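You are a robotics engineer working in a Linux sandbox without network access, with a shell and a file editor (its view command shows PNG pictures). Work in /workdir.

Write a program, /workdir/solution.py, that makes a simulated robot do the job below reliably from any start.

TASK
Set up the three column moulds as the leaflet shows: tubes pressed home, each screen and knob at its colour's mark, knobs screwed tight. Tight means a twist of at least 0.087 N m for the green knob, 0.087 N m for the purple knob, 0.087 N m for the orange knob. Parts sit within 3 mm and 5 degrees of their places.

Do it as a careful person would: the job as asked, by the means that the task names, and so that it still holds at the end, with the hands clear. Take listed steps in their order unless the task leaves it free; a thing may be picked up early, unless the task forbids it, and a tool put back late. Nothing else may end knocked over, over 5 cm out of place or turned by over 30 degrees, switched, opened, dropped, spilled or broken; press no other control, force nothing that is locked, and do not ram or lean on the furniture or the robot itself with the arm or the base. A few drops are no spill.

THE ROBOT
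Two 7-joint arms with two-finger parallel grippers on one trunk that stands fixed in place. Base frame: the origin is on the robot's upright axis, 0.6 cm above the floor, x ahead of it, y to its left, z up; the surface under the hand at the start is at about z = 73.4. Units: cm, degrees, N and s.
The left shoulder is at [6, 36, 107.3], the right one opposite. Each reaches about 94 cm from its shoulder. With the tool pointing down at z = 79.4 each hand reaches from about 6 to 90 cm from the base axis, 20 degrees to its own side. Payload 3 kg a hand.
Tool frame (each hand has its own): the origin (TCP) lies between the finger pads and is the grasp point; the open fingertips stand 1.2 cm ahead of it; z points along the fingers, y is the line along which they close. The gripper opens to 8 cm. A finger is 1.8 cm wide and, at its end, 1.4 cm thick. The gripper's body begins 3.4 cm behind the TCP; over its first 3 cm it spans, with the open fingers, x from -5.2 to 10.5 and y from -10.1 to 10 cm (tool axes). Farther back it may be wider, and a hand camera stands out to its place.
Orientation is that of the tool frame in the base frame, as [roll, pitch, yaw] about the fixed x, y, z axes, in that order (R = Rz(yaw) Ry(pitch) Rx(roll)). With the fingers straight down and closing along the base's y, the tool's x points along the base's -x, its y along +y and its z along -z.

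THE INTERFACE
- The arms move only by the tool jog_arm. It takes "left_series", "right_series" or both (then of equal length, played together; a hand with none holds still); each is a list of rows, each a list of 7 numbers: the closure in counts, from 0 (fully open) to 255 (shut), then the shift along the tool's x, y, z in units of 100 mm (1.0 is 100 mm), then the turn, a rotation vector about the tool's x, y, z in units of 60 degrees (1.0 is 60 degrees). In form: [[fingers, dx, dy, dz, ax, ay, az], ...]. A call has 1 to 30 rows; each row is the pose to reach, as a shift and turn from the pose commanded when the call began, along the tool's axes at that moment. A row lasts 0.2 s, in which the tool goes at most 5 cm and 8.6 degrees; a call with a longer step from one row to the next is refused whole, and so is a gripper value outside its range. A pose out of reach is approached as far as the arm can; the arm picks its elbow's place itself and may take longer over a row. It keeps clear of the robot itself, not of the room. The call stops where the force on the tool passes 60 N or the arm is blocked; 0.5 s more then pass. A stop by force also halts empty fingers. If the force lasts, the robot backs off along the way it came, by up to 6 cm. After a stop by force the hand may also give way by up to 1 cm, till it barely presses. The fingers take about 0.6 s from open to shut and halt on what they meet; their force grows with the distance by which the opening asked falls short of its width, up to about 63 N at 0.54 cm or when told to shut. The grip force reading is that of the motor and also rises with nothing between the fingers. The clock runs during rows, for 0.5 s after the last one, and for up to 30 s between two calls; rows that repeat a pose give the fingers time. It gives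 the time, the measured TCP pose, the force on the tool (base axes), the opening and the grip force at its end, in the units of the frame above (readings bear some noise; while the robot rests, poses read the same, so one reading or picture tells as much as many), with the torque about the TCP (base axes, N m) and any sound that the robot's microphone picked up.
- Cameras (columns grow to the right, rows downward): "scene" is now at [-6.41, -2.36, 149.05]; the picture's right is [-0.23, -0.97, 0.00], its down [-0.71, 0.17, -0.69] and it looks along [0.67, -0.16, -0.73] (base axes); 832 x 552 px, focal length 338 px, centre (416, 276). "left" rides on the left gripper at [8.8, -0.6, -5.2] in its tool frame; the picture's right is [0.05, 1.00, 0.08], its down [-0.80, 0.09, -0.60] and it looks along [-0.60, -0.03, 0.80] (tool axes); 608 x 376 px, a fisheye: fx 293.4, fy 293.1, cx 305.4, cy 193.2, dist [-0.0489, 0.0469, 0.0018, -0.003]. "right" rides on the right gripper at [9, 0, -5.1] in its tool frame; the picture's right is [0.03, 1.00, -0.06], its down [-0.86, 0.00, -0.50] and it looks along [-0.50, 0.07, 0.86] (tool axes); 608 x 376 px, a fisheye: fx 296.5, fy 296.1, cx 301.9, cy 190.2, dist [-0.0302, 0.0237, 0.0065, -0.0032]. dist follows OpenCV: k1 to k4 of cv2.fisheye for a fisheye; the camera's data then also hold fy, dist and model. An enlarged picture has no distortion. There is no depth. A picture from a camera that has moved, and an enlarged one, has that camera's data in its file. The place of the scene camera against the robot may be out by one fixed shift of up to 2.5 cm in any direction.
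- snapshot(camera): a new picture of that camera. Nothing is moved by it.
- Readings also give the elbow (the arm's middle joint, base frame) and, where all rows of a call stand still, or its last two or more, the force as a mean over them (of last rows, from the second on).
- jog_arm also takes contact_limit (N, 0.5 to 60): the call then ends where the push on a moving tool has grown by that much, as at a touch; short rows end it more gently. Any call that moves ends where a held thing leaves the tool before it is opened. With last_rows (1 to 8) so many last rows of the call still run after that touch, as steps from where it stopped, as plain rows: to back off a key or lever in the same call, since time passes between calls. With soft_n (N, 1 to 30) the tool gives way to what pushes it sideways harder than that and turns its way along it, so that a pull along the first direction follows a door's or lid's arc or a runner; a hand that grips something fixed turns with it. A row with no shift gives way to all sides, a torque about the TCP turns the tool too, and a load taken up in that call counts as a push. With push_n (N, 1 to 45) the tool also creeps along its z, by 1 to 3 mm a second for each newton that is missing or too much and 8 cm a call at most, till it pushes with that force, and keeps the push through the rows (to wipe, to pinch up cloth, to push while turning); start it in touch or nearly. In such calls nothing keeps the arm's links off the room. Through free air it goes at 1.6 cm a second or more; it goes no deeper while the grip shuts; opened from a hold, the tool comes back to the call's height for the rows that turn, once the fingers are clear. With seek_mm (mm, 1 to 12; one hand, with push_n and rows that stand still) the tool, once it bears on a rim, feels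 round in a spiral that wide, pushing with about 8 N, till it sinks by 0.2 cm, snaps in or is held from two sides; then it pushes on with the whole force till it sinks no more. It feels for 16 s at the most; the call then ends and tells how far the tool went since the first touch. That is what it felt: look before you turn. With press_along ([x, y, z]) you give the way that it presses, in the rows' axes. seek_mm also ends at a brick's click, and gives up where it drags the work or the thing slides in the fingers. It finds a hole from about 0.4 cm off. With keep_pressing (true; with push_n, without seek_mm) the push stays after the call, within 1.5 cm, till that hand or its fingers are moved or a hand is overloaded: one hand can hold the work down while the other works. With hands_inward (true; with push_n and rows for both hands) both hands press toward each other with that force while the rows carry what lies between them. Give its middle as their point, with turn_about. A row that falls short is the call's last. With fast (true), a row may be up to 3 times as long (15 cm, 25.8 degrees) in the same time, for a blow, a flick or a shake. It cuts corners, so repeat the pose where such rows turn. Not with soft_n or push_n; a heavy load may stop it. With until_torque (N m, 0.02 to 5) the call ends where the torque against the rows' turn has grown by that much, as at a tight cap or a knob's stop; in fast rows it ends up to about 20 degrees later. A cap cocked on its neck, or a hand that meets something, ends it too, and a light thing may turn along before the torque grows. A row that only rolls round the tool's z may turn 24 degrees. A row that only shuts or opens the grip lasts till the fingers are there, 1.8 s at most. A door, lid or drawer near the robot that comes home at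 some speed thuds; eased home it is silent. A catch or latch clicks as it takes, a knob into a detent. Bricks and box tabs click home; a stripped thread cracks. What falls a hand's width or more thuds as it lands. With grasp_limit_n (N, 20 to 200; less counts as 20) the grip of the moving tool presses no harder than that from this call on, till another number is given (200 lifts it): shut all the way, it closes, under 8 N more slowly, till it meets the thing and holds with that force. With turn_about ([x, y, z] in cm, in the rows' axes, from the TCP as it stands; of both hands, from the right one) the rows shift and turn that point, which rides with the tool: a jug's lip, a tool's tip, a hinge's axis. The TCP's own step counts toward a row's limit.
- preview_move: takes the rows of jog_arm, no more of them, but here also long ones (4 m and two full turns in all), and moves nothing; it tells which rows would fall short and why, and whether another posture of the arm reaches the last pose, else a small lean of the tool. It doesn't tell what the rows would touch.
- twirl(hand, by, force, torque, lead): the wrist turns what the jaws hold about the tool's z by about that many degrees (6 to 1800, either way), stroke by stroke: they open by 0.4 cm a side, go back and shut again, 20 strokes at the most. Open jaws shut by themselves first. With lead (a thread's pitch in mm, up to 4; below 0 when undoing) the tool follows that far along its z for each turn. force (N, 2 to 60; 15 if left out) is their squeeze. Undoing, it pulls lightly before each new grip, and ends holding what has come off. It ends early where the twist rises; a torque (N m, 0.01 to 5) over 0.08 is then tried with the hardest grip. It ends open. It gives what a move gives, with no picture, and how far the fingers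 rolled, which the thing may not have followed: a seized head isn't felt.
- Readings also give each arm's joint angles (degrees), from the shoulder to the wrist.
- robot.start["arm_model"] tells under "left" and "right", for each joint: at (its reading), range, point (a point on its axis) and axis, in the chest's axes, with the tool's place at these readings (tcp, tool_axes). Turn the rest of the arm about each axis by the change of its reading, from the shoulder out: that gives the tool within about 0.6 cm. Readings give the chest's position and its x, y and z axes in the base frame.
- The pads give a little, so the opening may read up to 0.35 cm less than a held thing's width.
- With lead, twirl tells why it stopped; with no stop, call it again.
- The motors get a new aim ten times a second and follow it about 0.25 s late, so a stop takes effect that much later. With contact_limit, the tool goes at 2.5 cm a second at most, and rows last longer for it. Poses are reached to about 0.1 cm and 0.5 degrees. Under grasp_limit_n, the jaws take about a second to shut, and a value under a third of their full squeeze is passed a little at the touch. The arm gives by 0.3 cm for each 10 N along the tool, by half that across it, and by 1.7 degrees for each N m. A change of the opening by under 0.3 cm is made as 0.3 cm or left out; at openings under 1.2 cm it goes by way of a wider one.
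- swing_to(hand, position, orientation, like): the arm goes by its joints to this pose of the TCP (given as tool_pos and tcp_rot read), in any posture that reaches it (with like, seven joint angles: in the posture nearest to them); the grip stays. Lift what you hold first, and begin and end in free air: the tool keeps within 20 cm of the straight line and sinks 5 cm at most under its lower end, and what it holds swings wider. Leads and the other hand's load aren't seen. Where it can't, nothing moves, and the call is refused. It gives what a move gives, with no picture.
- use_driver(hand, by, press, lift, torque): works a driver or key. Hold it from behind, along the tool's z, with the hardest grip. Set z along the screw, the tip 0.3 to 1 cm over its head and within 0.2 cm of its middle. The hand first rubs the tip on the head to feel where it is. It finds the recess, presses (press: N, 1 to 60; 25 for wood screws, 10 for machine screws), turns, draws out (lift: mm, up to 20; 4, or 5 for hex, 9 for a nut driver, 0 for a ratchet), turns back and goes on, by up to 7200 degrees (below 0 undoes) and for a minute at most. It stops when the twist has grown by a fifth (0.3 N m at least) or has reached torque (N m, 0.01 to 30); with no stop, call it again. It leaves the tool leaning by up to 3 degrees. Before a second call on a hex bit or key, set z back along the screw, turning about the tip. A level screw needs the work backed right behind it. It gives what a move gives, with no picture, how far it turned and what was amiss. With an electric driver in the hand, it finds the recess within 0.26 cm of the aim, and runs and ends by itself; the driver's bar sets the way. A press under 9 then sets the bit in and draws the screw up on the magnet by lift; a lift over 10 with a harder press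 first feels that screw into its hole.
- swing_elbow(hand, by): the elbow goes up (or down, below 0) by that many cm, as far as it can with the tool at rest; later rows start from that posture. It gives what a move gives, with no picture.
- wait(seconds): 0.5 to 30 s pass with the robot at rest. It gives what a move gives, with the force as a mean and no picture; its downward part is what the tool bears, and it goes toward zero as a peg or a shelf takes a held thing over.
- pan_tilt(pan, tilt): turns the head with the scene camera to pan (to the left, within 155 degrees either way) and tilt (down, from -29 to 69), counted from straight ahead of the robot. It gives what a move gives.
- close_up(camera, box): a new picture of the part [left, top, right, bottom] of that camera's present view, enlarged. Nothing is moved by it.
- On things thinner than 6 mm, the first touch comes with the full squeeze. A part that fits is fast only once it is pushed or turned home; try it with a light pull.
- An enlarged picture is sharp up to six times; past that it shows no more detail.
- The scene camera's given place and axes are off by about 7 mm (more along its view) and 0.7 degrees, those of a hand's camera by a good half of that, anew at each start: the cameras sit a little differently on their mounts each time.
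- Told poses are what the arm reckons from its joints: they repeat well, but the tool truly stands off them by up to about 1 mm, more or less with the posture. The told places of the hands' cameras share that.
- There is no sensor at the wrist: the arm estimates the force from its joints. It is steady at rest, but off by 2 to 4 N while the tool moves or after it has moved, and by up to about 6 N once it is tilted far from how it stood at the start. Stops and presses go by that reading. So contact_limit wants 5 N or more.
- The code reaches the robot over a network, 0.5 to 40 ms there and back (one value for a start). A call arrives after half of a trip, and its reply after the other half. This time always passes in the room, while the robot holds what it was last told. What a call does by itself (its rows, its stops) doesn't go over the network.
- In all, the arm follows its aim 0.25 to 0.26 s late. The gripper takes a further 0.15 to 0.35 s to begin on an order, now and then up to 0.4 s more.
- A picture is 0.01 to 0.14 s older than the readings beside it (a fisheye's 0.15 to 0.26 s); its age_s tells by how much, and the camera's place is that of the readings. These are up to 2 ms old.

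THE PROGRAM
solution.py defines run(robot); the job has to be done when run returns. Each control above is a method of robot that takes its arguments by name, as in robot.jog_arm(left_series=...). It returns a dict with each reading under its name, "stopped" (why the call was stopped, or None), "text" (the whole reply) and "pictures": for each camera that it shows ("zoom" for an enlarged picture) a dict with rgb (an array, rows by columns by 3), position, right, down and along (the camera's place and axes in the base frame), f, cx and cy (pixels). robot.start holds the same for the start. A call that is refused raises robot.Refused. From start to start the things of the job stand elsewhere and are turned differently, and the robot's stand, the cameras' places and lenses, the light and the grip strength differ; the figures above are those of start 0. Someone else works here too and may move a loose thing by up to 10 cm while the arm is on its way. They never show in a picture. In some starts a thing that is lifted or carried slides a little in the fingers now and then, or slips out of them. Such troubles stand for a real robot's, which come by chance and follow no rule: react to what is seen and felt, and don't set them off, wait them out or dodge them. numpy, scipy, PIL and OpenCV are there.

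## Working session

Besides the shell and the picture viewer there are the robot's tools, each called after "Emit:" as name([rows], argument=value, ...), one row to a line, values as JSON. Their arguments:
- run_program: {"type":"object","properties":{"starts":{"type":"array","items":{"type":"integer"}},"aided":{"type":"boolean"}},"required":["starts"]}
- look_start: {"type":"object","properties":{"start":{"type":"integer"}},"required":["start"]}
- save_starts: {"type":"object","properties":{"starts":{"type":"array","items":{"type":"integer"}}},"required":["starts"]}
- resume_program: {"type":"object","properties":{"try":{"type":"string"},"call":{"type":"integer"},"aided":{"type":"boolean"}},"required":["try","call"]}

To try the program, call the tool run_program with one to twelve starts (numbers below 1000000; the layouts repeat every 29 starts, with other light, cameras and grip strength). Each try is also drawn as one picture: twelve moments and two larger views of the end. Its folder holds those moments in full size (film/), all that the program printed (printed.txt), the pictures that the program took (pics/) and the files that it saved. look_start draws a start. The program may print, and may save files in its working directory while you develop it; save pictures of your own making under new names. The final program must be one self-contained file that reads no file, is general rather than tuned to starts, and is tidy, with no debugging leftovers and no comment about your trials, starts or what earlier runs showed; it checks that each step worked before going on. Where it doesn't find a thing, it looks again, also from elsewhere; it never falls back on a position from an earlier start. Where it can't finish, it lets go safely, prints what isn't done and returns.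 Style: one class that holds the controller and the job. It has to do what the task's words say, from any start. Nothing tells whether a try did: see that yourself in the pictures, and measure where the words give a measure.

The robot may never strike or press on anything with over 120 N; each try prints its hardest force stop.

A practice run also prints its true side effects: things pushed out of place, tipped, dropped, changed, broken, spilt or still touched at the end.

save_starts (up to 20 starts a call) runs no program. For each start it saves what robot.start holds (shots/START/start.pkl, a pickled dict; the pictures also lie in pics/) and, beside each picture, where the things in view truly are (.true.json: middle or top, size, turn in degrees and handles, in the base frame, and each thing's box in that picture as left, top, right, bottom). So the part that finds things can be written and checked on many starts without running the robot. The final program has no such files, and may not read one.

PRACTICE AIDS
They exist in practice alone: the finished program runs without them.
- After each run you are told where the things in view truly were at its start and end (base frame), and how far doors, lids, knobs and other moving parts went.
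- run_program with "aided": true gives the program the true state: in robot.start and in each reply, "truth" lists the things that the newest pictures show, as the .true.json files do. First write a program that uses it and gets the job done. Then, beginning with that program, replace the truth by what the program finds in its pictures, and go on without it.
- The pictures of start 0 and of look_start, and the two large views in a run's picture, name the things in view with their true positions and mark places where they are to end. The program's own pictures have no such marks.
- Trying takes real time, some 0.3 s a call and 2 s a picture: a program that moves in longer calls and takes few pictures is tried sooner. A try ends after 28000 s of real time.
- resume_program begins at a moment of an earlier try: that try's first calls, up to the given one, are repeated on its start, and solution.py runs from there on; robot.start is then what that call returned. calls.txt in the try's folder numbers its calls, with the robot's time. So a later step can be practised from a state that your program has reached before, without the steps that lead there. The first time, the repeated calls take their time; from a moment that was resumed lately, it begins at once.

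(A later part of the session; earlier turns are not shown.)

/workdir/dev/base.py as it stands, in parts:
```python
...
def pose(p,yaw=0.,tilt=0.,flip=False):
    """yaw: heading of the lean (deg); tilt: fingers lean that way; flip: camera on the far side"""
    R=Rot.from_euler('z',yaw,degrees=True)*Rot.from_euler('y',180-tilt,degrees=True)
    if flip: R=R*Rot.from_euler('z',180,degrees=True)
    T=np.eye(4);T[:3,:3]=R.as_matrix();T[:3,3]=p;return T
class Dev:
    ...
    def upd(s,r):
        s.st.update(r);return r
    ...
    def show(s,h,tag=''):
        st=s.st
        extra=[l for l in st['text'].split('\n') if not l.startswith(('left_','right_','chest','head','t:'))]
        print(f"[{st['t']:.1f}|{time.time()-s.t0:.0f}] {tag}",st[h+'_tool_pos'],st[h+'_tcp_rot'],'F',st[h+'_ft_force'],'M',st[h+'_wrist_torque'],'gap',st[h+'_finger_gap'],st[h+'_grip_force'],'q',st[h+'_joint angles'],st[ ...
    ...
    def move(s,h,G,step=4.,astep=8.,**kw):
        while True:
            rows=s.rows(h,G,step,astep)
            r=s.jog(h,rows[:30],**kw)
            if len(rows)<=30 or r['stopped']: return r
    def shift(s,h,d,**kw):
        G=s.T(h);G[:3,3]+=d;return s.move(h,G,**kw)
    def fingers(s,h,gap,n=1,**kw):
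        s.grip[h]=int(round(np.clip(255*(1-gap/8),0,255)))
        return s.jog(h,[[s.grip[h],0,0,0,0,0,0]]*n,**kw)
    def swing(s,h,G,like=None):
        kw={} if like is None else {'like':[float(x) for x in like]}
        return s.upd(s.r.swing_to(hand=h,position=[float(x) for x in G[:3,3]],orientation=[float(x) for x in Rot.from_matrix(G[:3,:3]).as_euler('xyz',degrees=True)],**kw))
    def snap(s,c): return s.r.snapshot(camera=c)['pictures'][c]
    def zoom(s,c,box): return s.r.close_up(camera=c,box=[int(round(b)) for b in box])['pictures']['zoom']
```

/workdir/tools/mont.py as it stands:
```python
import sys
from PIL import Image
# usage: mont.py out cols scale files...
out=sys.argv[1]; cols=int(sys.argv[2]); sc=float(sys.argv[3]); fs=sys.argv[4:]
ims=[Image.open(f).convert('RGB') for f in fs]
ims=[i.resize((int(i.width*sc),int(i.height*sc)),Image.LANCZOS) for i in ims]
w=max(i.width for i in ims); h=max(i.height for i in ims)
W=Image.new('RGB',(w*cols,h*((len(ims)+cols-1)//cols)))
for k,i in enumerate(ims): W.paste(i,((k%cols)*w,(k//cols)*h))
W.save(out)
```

View /tmp/a.png

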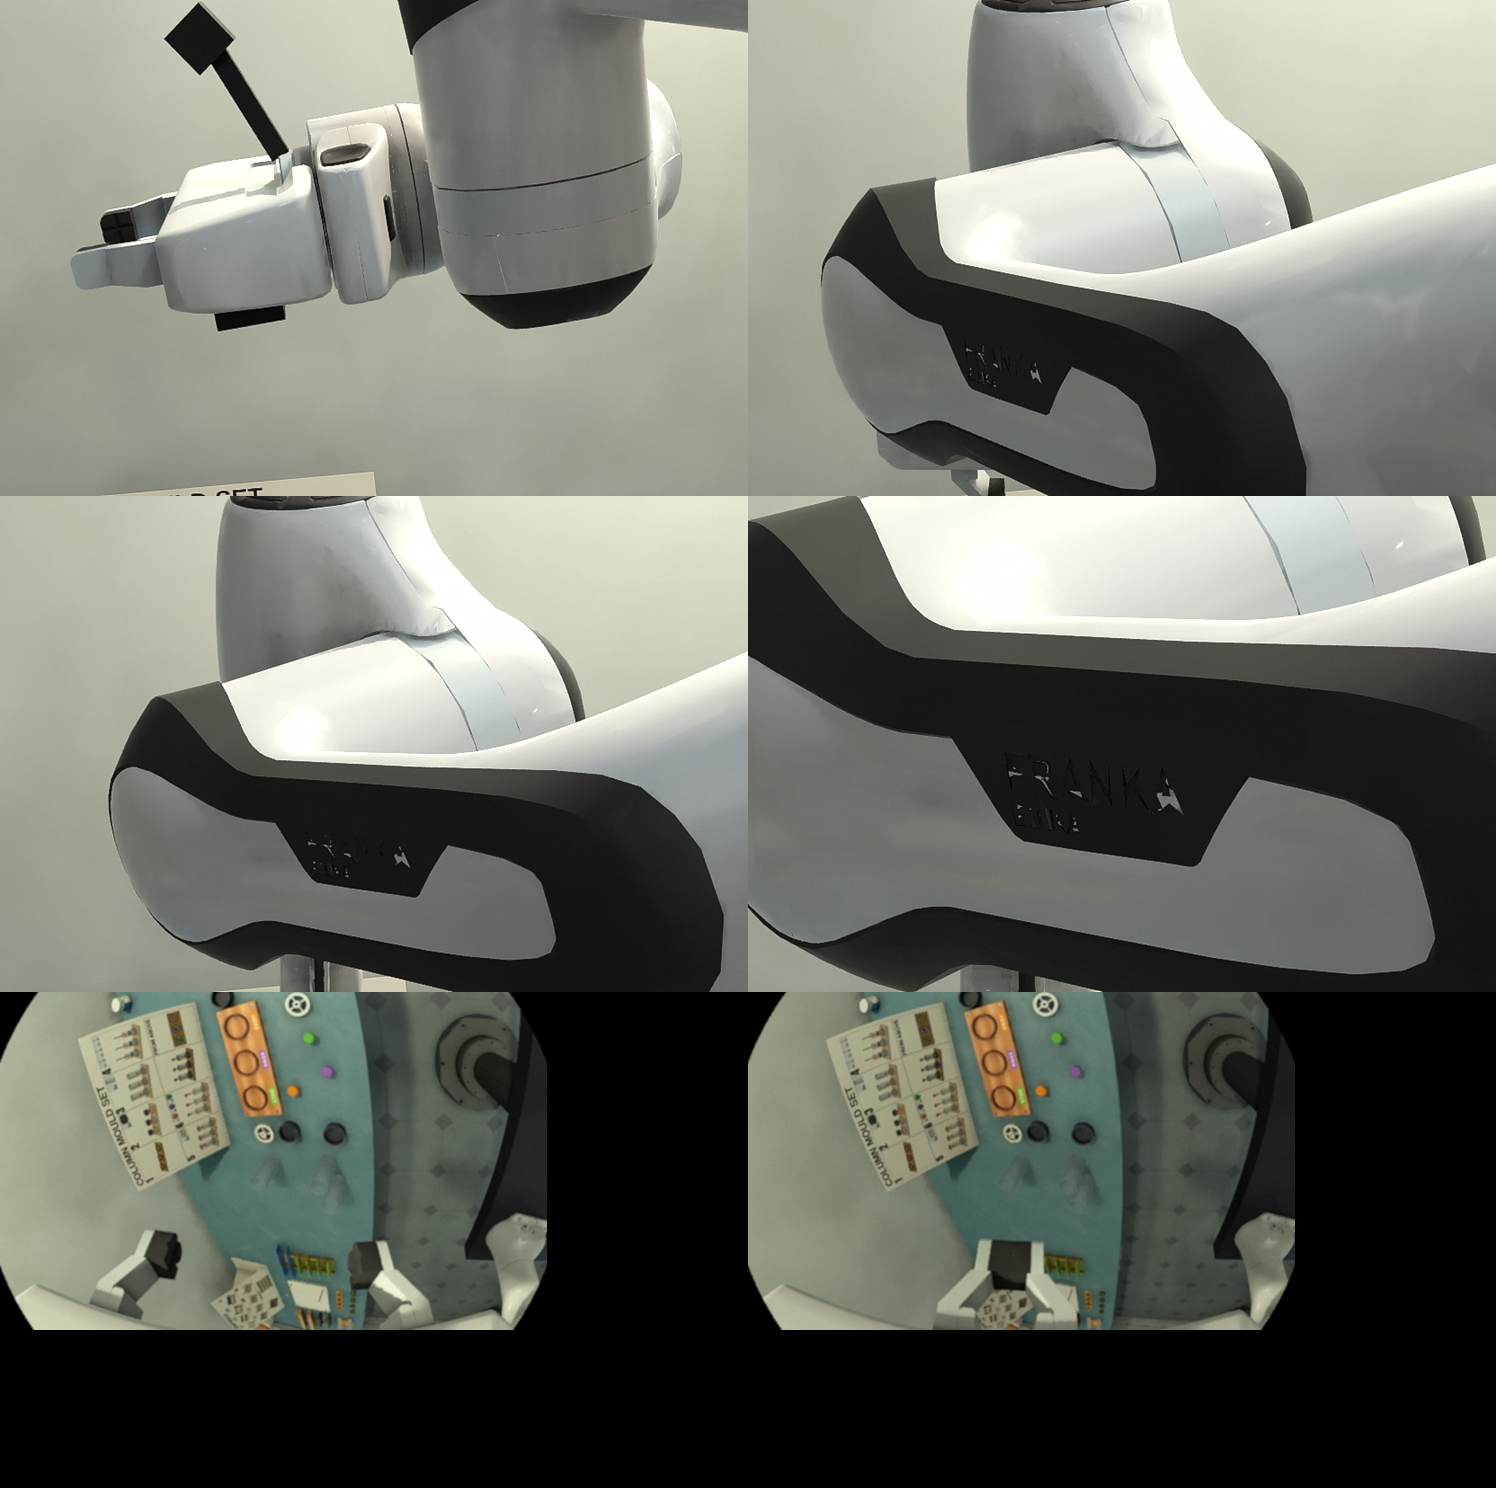

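View /workdir/runs/003_start1/film.png

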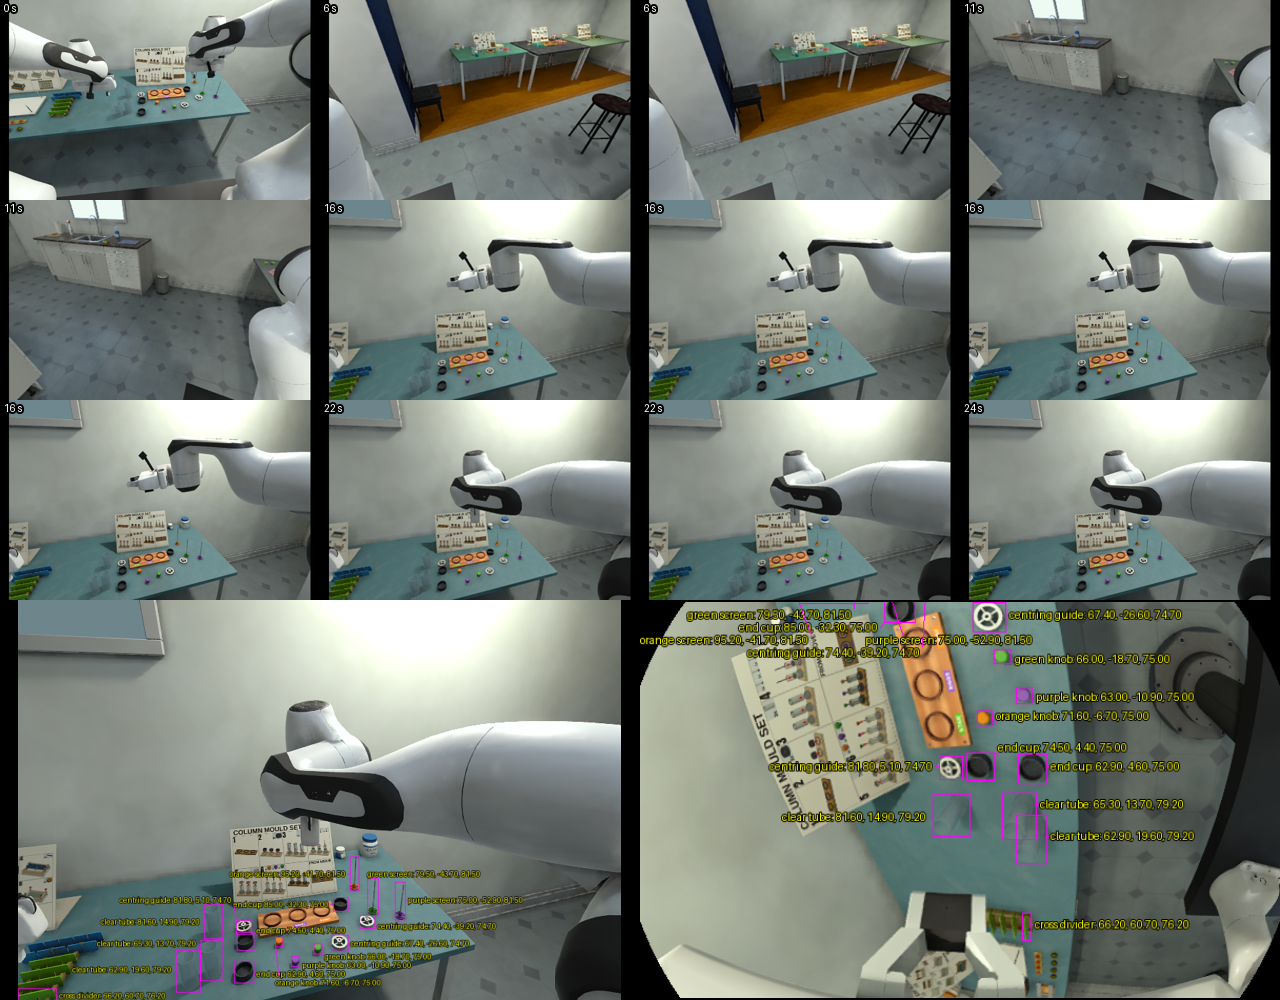

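```bash
cd /workdir; cat >> dev/base.py <<'EOF'
_log=open('log.txt','w')
def print(*a):
    _log.write(' '.join(str(x) for x in a)+'\n');_log.flush()
def camT(p):
    T=np.eye(4);T[:3,:3]=np.array([p['right'],p['down'],p['along']]).T;T[:3,3]=p['position'];return T
def proj(p,X,T=None):
    T=camT(p) if T is None else T
    c=(np.atleast_2d(X)-T[:3,3])@T[:3,:3]
    if p.get('model')=='fisheye':
        r=np.hypot(c[:,0],c[:,1]);th=np.arctan2(r,c[:,2]);k=p['dist']
        td=th*(1+k[0]*th**2+k[1]*th**4+k[2]*th**6+k[3]*th**8)
        return np.c_[p['cx']+p['f']*c[:,0]*td/r,p['cy']+p['fy']*c[:,1]*td/r]
    return np.c_[p['cx']+p['f']*c[:,0]/c[:,2],p['cy']+p['f']*c[:,1]/c[:,2]]
def handzoom(d,h,X,rad):
    p=d.r.start['pictures'][h]
    if not hasattr(d,'mount'):
        d0=Dev(d.r);d.mount={k:np.linalg.inv(d0.T(k))@camT(d.r.start['pictures'][k]) for k in ('left','right')}
    T=d.T(h)@d.mount[h];u=proj(p,np.array(X,float),T)[0];w=p['f']*np.arctan(rad/np.linalg.norm(T[:3,3]-X))
    return d.zoom(h,[max(0,u[0]-w),max(0,u[1]-w),min(608,u[0]+w),min(376,u[1]+w)])
EOF
cat > dev/e2.py <<'EOF'
def run(robot):
    d=Dev(robot);h='right';tr=robot.start['truth']
    d.move('left',pose([35,62,112],yaw=40))
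    d.upd(robot.pan_tilt(pan=-18,tilt=15));sp=d.snap('scene');C=sp['position']
    def sz(X,rad):
        u=proj(sp,X)[0];w=sp['f']*rad/np.linalg.norm(X-C)
        d.zoom('scene',[u[0]-1.5*w,u[1]-w,u[0]+1.5*w,u[1]+w])
    for name,xy,gz,rad in (('centring guide',(55,-34.5),1.4,3.5),('green knob',(62,-19.5),2.0,2.2),('end cup',(60.7,7.4),2.0,3.5),('purple screen',(57.8,-50.9),14.5,3),('clear tube',(56,17.3),10,3.5)):
        t=min([t for t in tr if t['name']==name],key=lambda t:np.hypot(t['centre'][0]-xy[0],t['centre'][1]-xy[1]))
        x,y=t['centre'][:2];z0=t['foot_top_z'][0]
        d.move(h,pose([x,y,110]));q=d.st['right_joint angles']
        d.move(h,pose([x,y,z0+gz+3]));handzoom(d,h,[x,y,z0+gz],rad*1.3)
        d.move(h,pose([x,y,z0+gz]));d.show(h,name)
        d.fingers(h,0,grasp_limit_n=40);d.show(h,'shut');print(d.st['text'])
        handzoom(d,h,[x,y,z0+gz],rad*1.3)
        d.move(h,pose([x,y,115]));d.show(h,'lift')
        P=C+sp['along']*50
        for yaw,tilt,flip in ((72,90,True),(145,100,True)):
            try:
                G=pose(P,yaw,tilt,flip);G[:3,3]-=G[:3,2]*(gz-1)
                d.swing(h,G);d.show(h,'show');sz(P,rad)
                if 'screen' in name and yaw==72: sz(G[:3,3]-G[:3,2],2.5)
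            except robot.Refused as e: print(e)
        d.swing(h,pose([x,y,115]),like=q)
        d.move(h,pose([x,y,z0+gz+1]));d.move(h,pose([x,y,z0+gz-0.5]),contact_limit=6);d.show(h,'down')
        d.fingers(h,8);d.show(h,'open');d.move(h,pose([x,y,110]))
EOF
cat dev/base.py dev/e2.py > solution.py
```

```text
(no output)
```

Emit:
run_program(starts=[0], aided=true)

```text
start 0: the program ran to its end; ended at 143 s after 84 calls; force stops 2, the hardest at 94 N; side effects: none; picture: runs/004_start0/film.png
truly, at the start (base frame, cm): end cup middle [60.7, 7.4, 74.7], turned -93.0 degrees; green screen middle [82.6, -47.1, 81.7], turned -81.0 degrees; centring guide middle [55.0, -34.5, 74.4], turned -122.0 degrees; end cup middle [69.0, 7.1, 74.7], turned -121.0 degrees; purple screen middle [57.8, -50.9, 81.7], turned -63.0 degrees; centring guide middle [74.8, -43.3, 74.4], turned -104.0 degrees; end cup middle [83.1, 4.2, 74.7], turned -95.0 degrees; orange screen middle [71.9, -55.9, 81.7], turned -124.0 degrees; centring guide middle [93.2, -41.0, 74.4], turned -120.0 degrees; clear tube middle [56.0, 17.3, 79.2], turned -91.0 degrees; green knob middle [62.0, -19.5, 74.7], turned -64.0 degrees; clear tube middle [64.1, 16.5, 79.2], turned -109.0 degrees; purple knob middle [65.8, -15.6, 74.7], turned -111.0 degrees; clear tube middle [80.0, 12.9, 79.2], turned -91.0 degrees; orange knob middle [66.7, -31.7, 74.7], turned -75.0 degrees; cross divider middle [66.9, 58.9, 75.9], turned -91.0 degrees
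truly, at the end (base frame, cm): end cup middle [68.3, -45.3, 74.7], turned -76.0 degrees; green screen middle [82.6, -47.1, 81.7], turned -81.0 degrees; centring guide middle [55.2, -34.5, 74.4], turned -123.0 degrees; end cup middle [69.0, 7.1, 74.7], turned -121.0 degrees; purple screen middle [60.9, -39.8, 74.6], turned -8.0 degrees; centring guide middle [74.8, -43.3, 74.4], turned -104.0 degrees; end cup middle [83.1, 4.2, 74.7], turned -95.0 degrees; orange screen middle [71.9, -55.9, 81.7], turned -124.0 degrees; centring guide middle [93.2, -41.0, 74.4], turned -120.0 degrees; clear tube middle [56.1, 17.2, 79.2], turned -91.0 degrees; green knob middle [62.0, -19.5, 74.7], turned -64.0 degrees; clear tube middle [65.1, 17.0, 79.2], turned -108.0 degrees; purple knob middle [65.8, -15.6, 74.7], turned -111.0 degrees; clear tube middle [80.0, 12.9, 79.2], turned -91.0 degrees; orange knob middle [66.7, -31.7, 74.7], turned -75.0 degrees
```

```bash
cd /workdir; R=runs/004_start0; ls $R; cut -c1-330 $R/log.txt | grep -v '^left_\|^right_\|^chest\|^head\|^t:\|^right joints' | sed "s/.right joints allow[^]]*]\"//; s/ M \[[^]]*\]//; s/ q \[[^]]*\]//"; ls $R/pics | grep png | tr '\n' ' '
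```

```text
calls.txt
film
film.png
log.txt
pics
printed.txt
solution.py
[9.8|8] centring guide [55.07, -34.49, 74.83] [-180.0, 0.1, 180.0] F [-0.1, 0.4, 0.5] gap 8.02 0.0 None []
[11.6|9] shut [55.0, -34.47, 74.84] [-180.0, 0.0, 180.0] F [0.0, 0.3, 0.5] gap 5.7 36.6 None []
[14.3|14] lift [55.04, -34.39, 115.05] [-180.0, 0.0, 180.0] F [0.6, 0.0, -0.1] gap 5.7 37.2 None []
[17.8|19] show [41.33, -19.22, 142.6] [-150.1, -89.9, 42.4] F [0.7, 2.7, 0.5] gap 5.66 37.2 None []
[20.3|23] show [41.81, -19.15, 142.5] [-0.5, -80.2, -34.5] F [0.0, 1.7, 0.5] gap 5.66 36.5 None []
[27.6|33] down [55.07, -34.51, 74.87] [179.9, 0.1, 179.9] F [-0.5, -0.7, 1.0] gap 5.66 36.8 stopped in row 1 (right hand): the force on the tool changed by as much as was asked; the commanded pose now lies on the row's line, as far along as the tool got ["right j
[28.7|34] open [54.99, -34.46, 74.85] [179.7, -0.4, 179.9] F [1.0, -0.9, 1.0] gap 7.98 0.0 None []
[35.6|38] green knob [61.99, -19.5, 75.5] [-179.8, 0.2, 179.9] F [0.4, -1.2, 1.7] gap 7.98 0.0 None []
[38.6|40] shut [62.0, -19.48, 75.41] [-179.8, 0.2, 179.9] F [0.2, -0.5, 1.5] gap 2.7 37.1 None []
[41.2|43] lift [62.1, -19.64, 115.0] [-180.0, -0.1, -180.0] F [0.4, -0.6, -0.8] gap 2.7 37.2 None []
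[44.5|46] show [41.12, -19.84, 142.59] [110.8, -90.0, 141.3] F [0.7, 2.7, 0.2] gap 2.7 36.6 None []
[47.0|49] show [42.24, -19.44, 142.45] [-0.7, -80.2, -34.4] F [-0.2, 1.6, 0.6] gap 2.7 37.6 None []
[54.0|56] down [62.05, -19.49, 75.4] [-179.9, 0.0, 180.0] F [0.2, -1.2, 1.0] gap 2.7 36.6 stopped in row 1 (right hand): the force on the tool changed by as much as was asked; the commanded pose now lies on the row's line, as far along as the tool got ["right join
[55.6|57] open [62.05, -19.49, 75.4] [-179.9, 0.0, 180.0] F [0.1, -1.2, 0.9] gap 8.02 0.0 None []
[62.9|62] end cup [61.48, 8.6, 80.54] [171.5, 3.1, -179.5] F [-1.0, 1.1, -0.4] gap 8.02 0.0 stopped in row 2 (right hand): the force on the tool passed its limit at 94 N (the readings are from after the stop); the commanded pose is now the measured one ["right j
[66.5|65] shut [61.64, 8.38, 80.65] [173.9, 2.9, -179.5] F [-0.1, -1.1, 2.4] gap 0.0 0.0 None [, 'stops so far: 1, the hardest at 94 N']
stops so far: 1, the hardest at 94 N
[69.0|67] lift [60.57, 7.48, 115.01] [-179.9, 0.2, 179.6] F [1.2, -0.8, 0.2] gap 0.0 0.1 None [, 'stops so far: 1, the hardest at 94 N']
[72.0|69] show [41.16, -19.78, 142.63] [42.9, -89.9, -151.1] F [1.0, 1.1, -0.1] gap 0.0 0.0 None ['stops so far: 1, the hardest at 94 N']
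[74.5|71] show [42.3, -19.44, 142.45] [-1.2, -80.0, -34.1] F [-0.7, 1.1, 0.2] gap 0.0 0.0 None ['stops so far: 1, the hardest at 94 N']
[81.2|75] down [60.68, 7.44, 75.16] [-179.9, 0.3, -179.9] F [0.7, -0.5, 5.8] gap 0.0 0.0 None [, 'stops so far: 1, the hardest at 94 N']
[87.2|80] open [60.73, 7.48, 75.52] [-179.8, 0.3, -179.8] F [-0.2, 0.0, 7.1] gap 2.36 0.0 None [, 'stops so far: 1, the hardest at 94 N']
[96.3|88] purple screen [58.59, -51.16, 92.17] [-179.5, 1.5, 179.9] F [-0.4, -1.1, 7.5] gap 2.55 0.0 stopped in row 2 (right hand): the force on the tool passed its limit at 85 N (the readings are from after the stop); the commanded pose is now the measured one [
[97.8|89] shut [58.54, -51.08, 92.05] [-179.5, 1.4, 179.9] F [0.6, -0.7, 0.9] gap 0.04 0.1 None [, 'stops so far: 2, the hardest at 94 N']
stops so far: 2, the hardest at 94 N
[99.7|91] lift [57.83, -50.91, 114.98] [180.0, 0.0, 179.8] F [0.8, -0.6, 0.7] gap 0.04 0.0 None [, 'heard: thud', 'stops so far: 2, the hardest at 94 N']
[102.9|93] show [37.23, -31.62, 142.61] [-34.2, -90.0, -73.7] F [0.8, 2.1, -0.2] gap 0.04 0.0 None ['stops so far: 2, the hardest at 94 N']
[105.7|96] show [52.26, -26.41, 140.29] [-0.3, -80.0, -34.7] F [-0.3, 0.5, 1.1] gap 0.04 0.0 None ['stops so far: 2, the hardest at 94 N']
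[112.1|100] down [57.8, -50.85, 87.41] [180.0, 0.0, -179.9] F [1.3, -1.1, 1.1] gap 0.04 0.1 None [, 'stops so far: 2, the hardest at 94 N']
[113.9|101] open [57.81, -50.86, 87.39] [180.0, 0.0, -179.9] F [1.3, -1.1, 1.0] gap 8.02 0.0 None [, 'stops so far: 2, the hardest at 94 N']
[122.4|106] clear tube [55.97, 17.4, 83.38] [179.8, 0.0, 179.9] F [-0.4, -0.6, -0.1] gap 8.02 0.0 None [, 'stops so far: 2, the hardest at 94 N']
[124.3|107] shut [55.96, 17.32, 83.33] [179.8, -0.1, 179.7] F [0.3, -0.7, 1.0] gap 5.02 37.0 None [, 'stops so far: 2, the hardest at 94 N']
stops so far: 2, the hardest at 94 N
[126.5|110] lift [55.99, 17.32, 115.07] [-179.9, -0.1, -179.8] F [1.1, -0.3, -0.7] gap 5.02 37.8 None [, 'stops so far: 2, the hardest at 94 N']
[130.1|114] show [38.64, -27.41, 142.61] [-56.0, -90.0, -51.9] F [0.9, 1.8, -1.0] gap 5.02 37.3 None ['stops so far: 2, the hardest at 94 N']
[132.7|116] show [48.74, -23.89, 141.03] [-1.1, -80.1, -33.8] F [-0.7, 1.3, 0.2] gap 5.02 37.8 None ['stops so far: 2, the hardest at 94 N']
[139.5|124] down [56.04, 17.31, 83.36] [180.0, 0.1, 179.9] F [0.3, -1.3, 1.0] gap 5.02 37.7 stopped in row 1 (right hand): the force on the tool changed by as much as was asked; the commanded pose now lies on the row's line, as far along as the tool got ["right joi
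[140.6|125] open [56.01, 17.27, 83.36] [180.0, 0.1, 179.9] F [1.0, -1.4, 0.3] gap 8.02 0.0 None [, 'stops so far: 2, the hardest at 94 N']
000_left.png 000_right.png 000_scene.png 004_scene.png 007_zoom.png 011_zoom.png 015_zoom.png 017_zoom.png 028_zoom.png 031_zoom.png 035_zoom.png 038_zoom.png 048_zoom.png 052_zoom.png 056_zoom.png 059_zoom.png 070_zoom.png 073_zoom.png 077_zoom.png 078_zoom.png 081_zoom.png 091_zoom.png 094_zoom.png 098_zoom.png 100_zoom.png 
```

```bash
cd /workdir; P=runs/004_start0/pics; python3 tools/mont.py /tmp/a.png 3 0.72 $P/{007,011,015,017,031,035,038,094,100}_zoom.png
```

```text
(no output)
```

View /tmp/a.png

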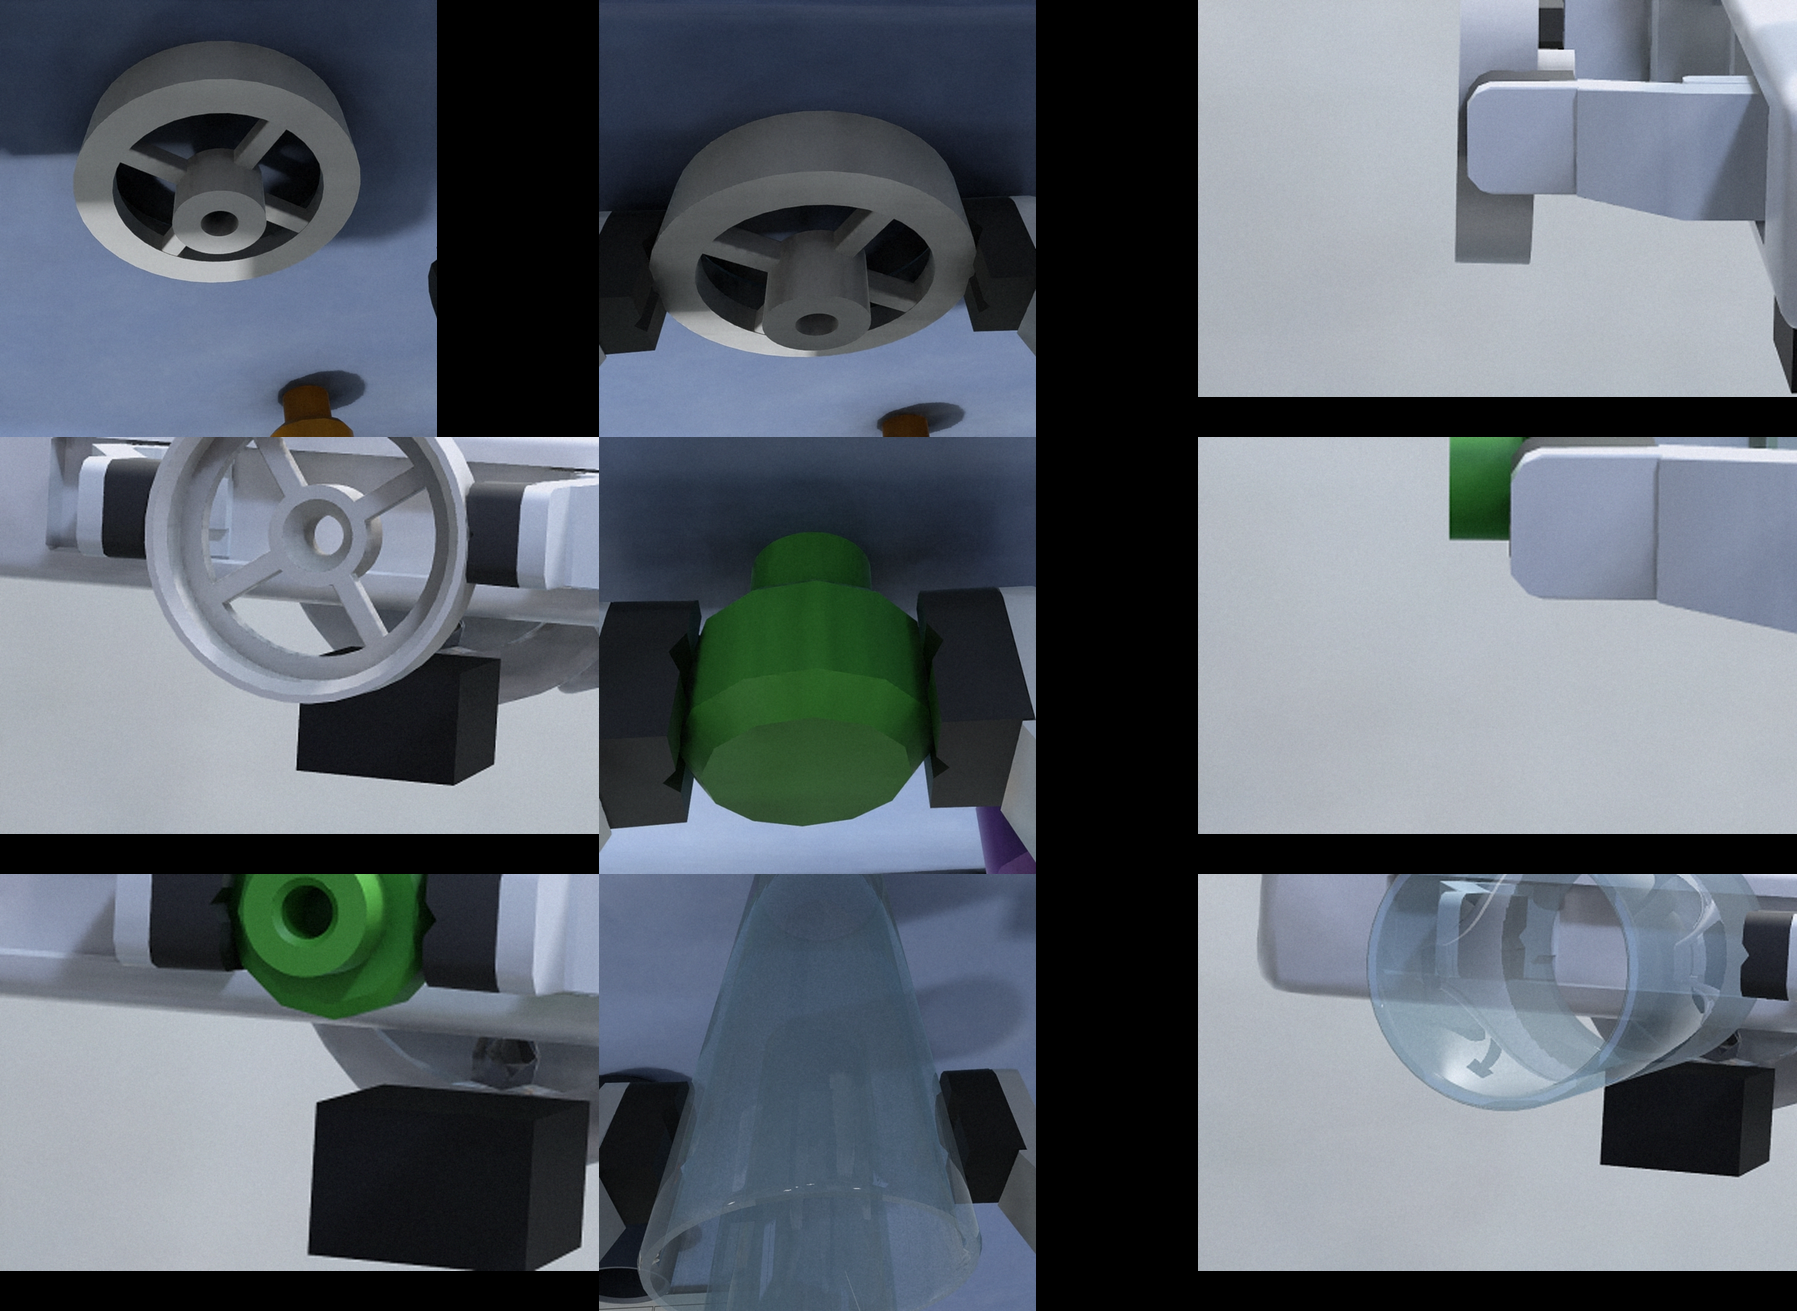

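```bash
cd /workdir; cat > dev/e3.py <<'EOF'
import itertools,warnings
warnings.filterwarnings('ignore')
def run(robot):
    d=Dev(robot);h='right';out={'start':{k:v for k,v in robot.start.items() if k!='pictures'},'tiles':[],'hand':[]}
    d.shift('left',[0,0,6]);d.shift('right',[0,0,6])
    d.move('left',pose([38,62,112],yaw=35));d.move('right',pose([28,-72,112],yaw=-55));d.show(h);d.show('left')
    d.upd(robot.pan_tilt(pan=-12,tilt=42));sp=d.snap('scene');out['scene']=sp
    for x in (60,88):
        for y in (20,-5,-30,-55):
            X=np.array(list(itertools.product((x-17,x+17),(y-15.5,y+15.5),(73,86))))
            u=proj(sp,X);out['tiles'].append((x,y,d.zoom('scene',[*u.min(0),*u.max(0)])))
    B=np.array([80,-16,75.])
    for G in (pose([68,-16,102]),pose([70,-26,102],yaw=70),pose([70,-10,102],yaw=-65),pose([70,-16,104],yaw=15,tilt=30,flip=True)):
        d.move(h,G);d.upd(robot.wait(seconds=0.5));d.show(h);out['hand'].append((d.T(h),handzoom(d,h,B,26)))
    out['truth']=d.st.get('truth')
    pickle.dump(out,open('survey.pkl','wb'))
EOF
cat dev/base.py dev/e3.py > solution.py
```

```text
(no output)
```

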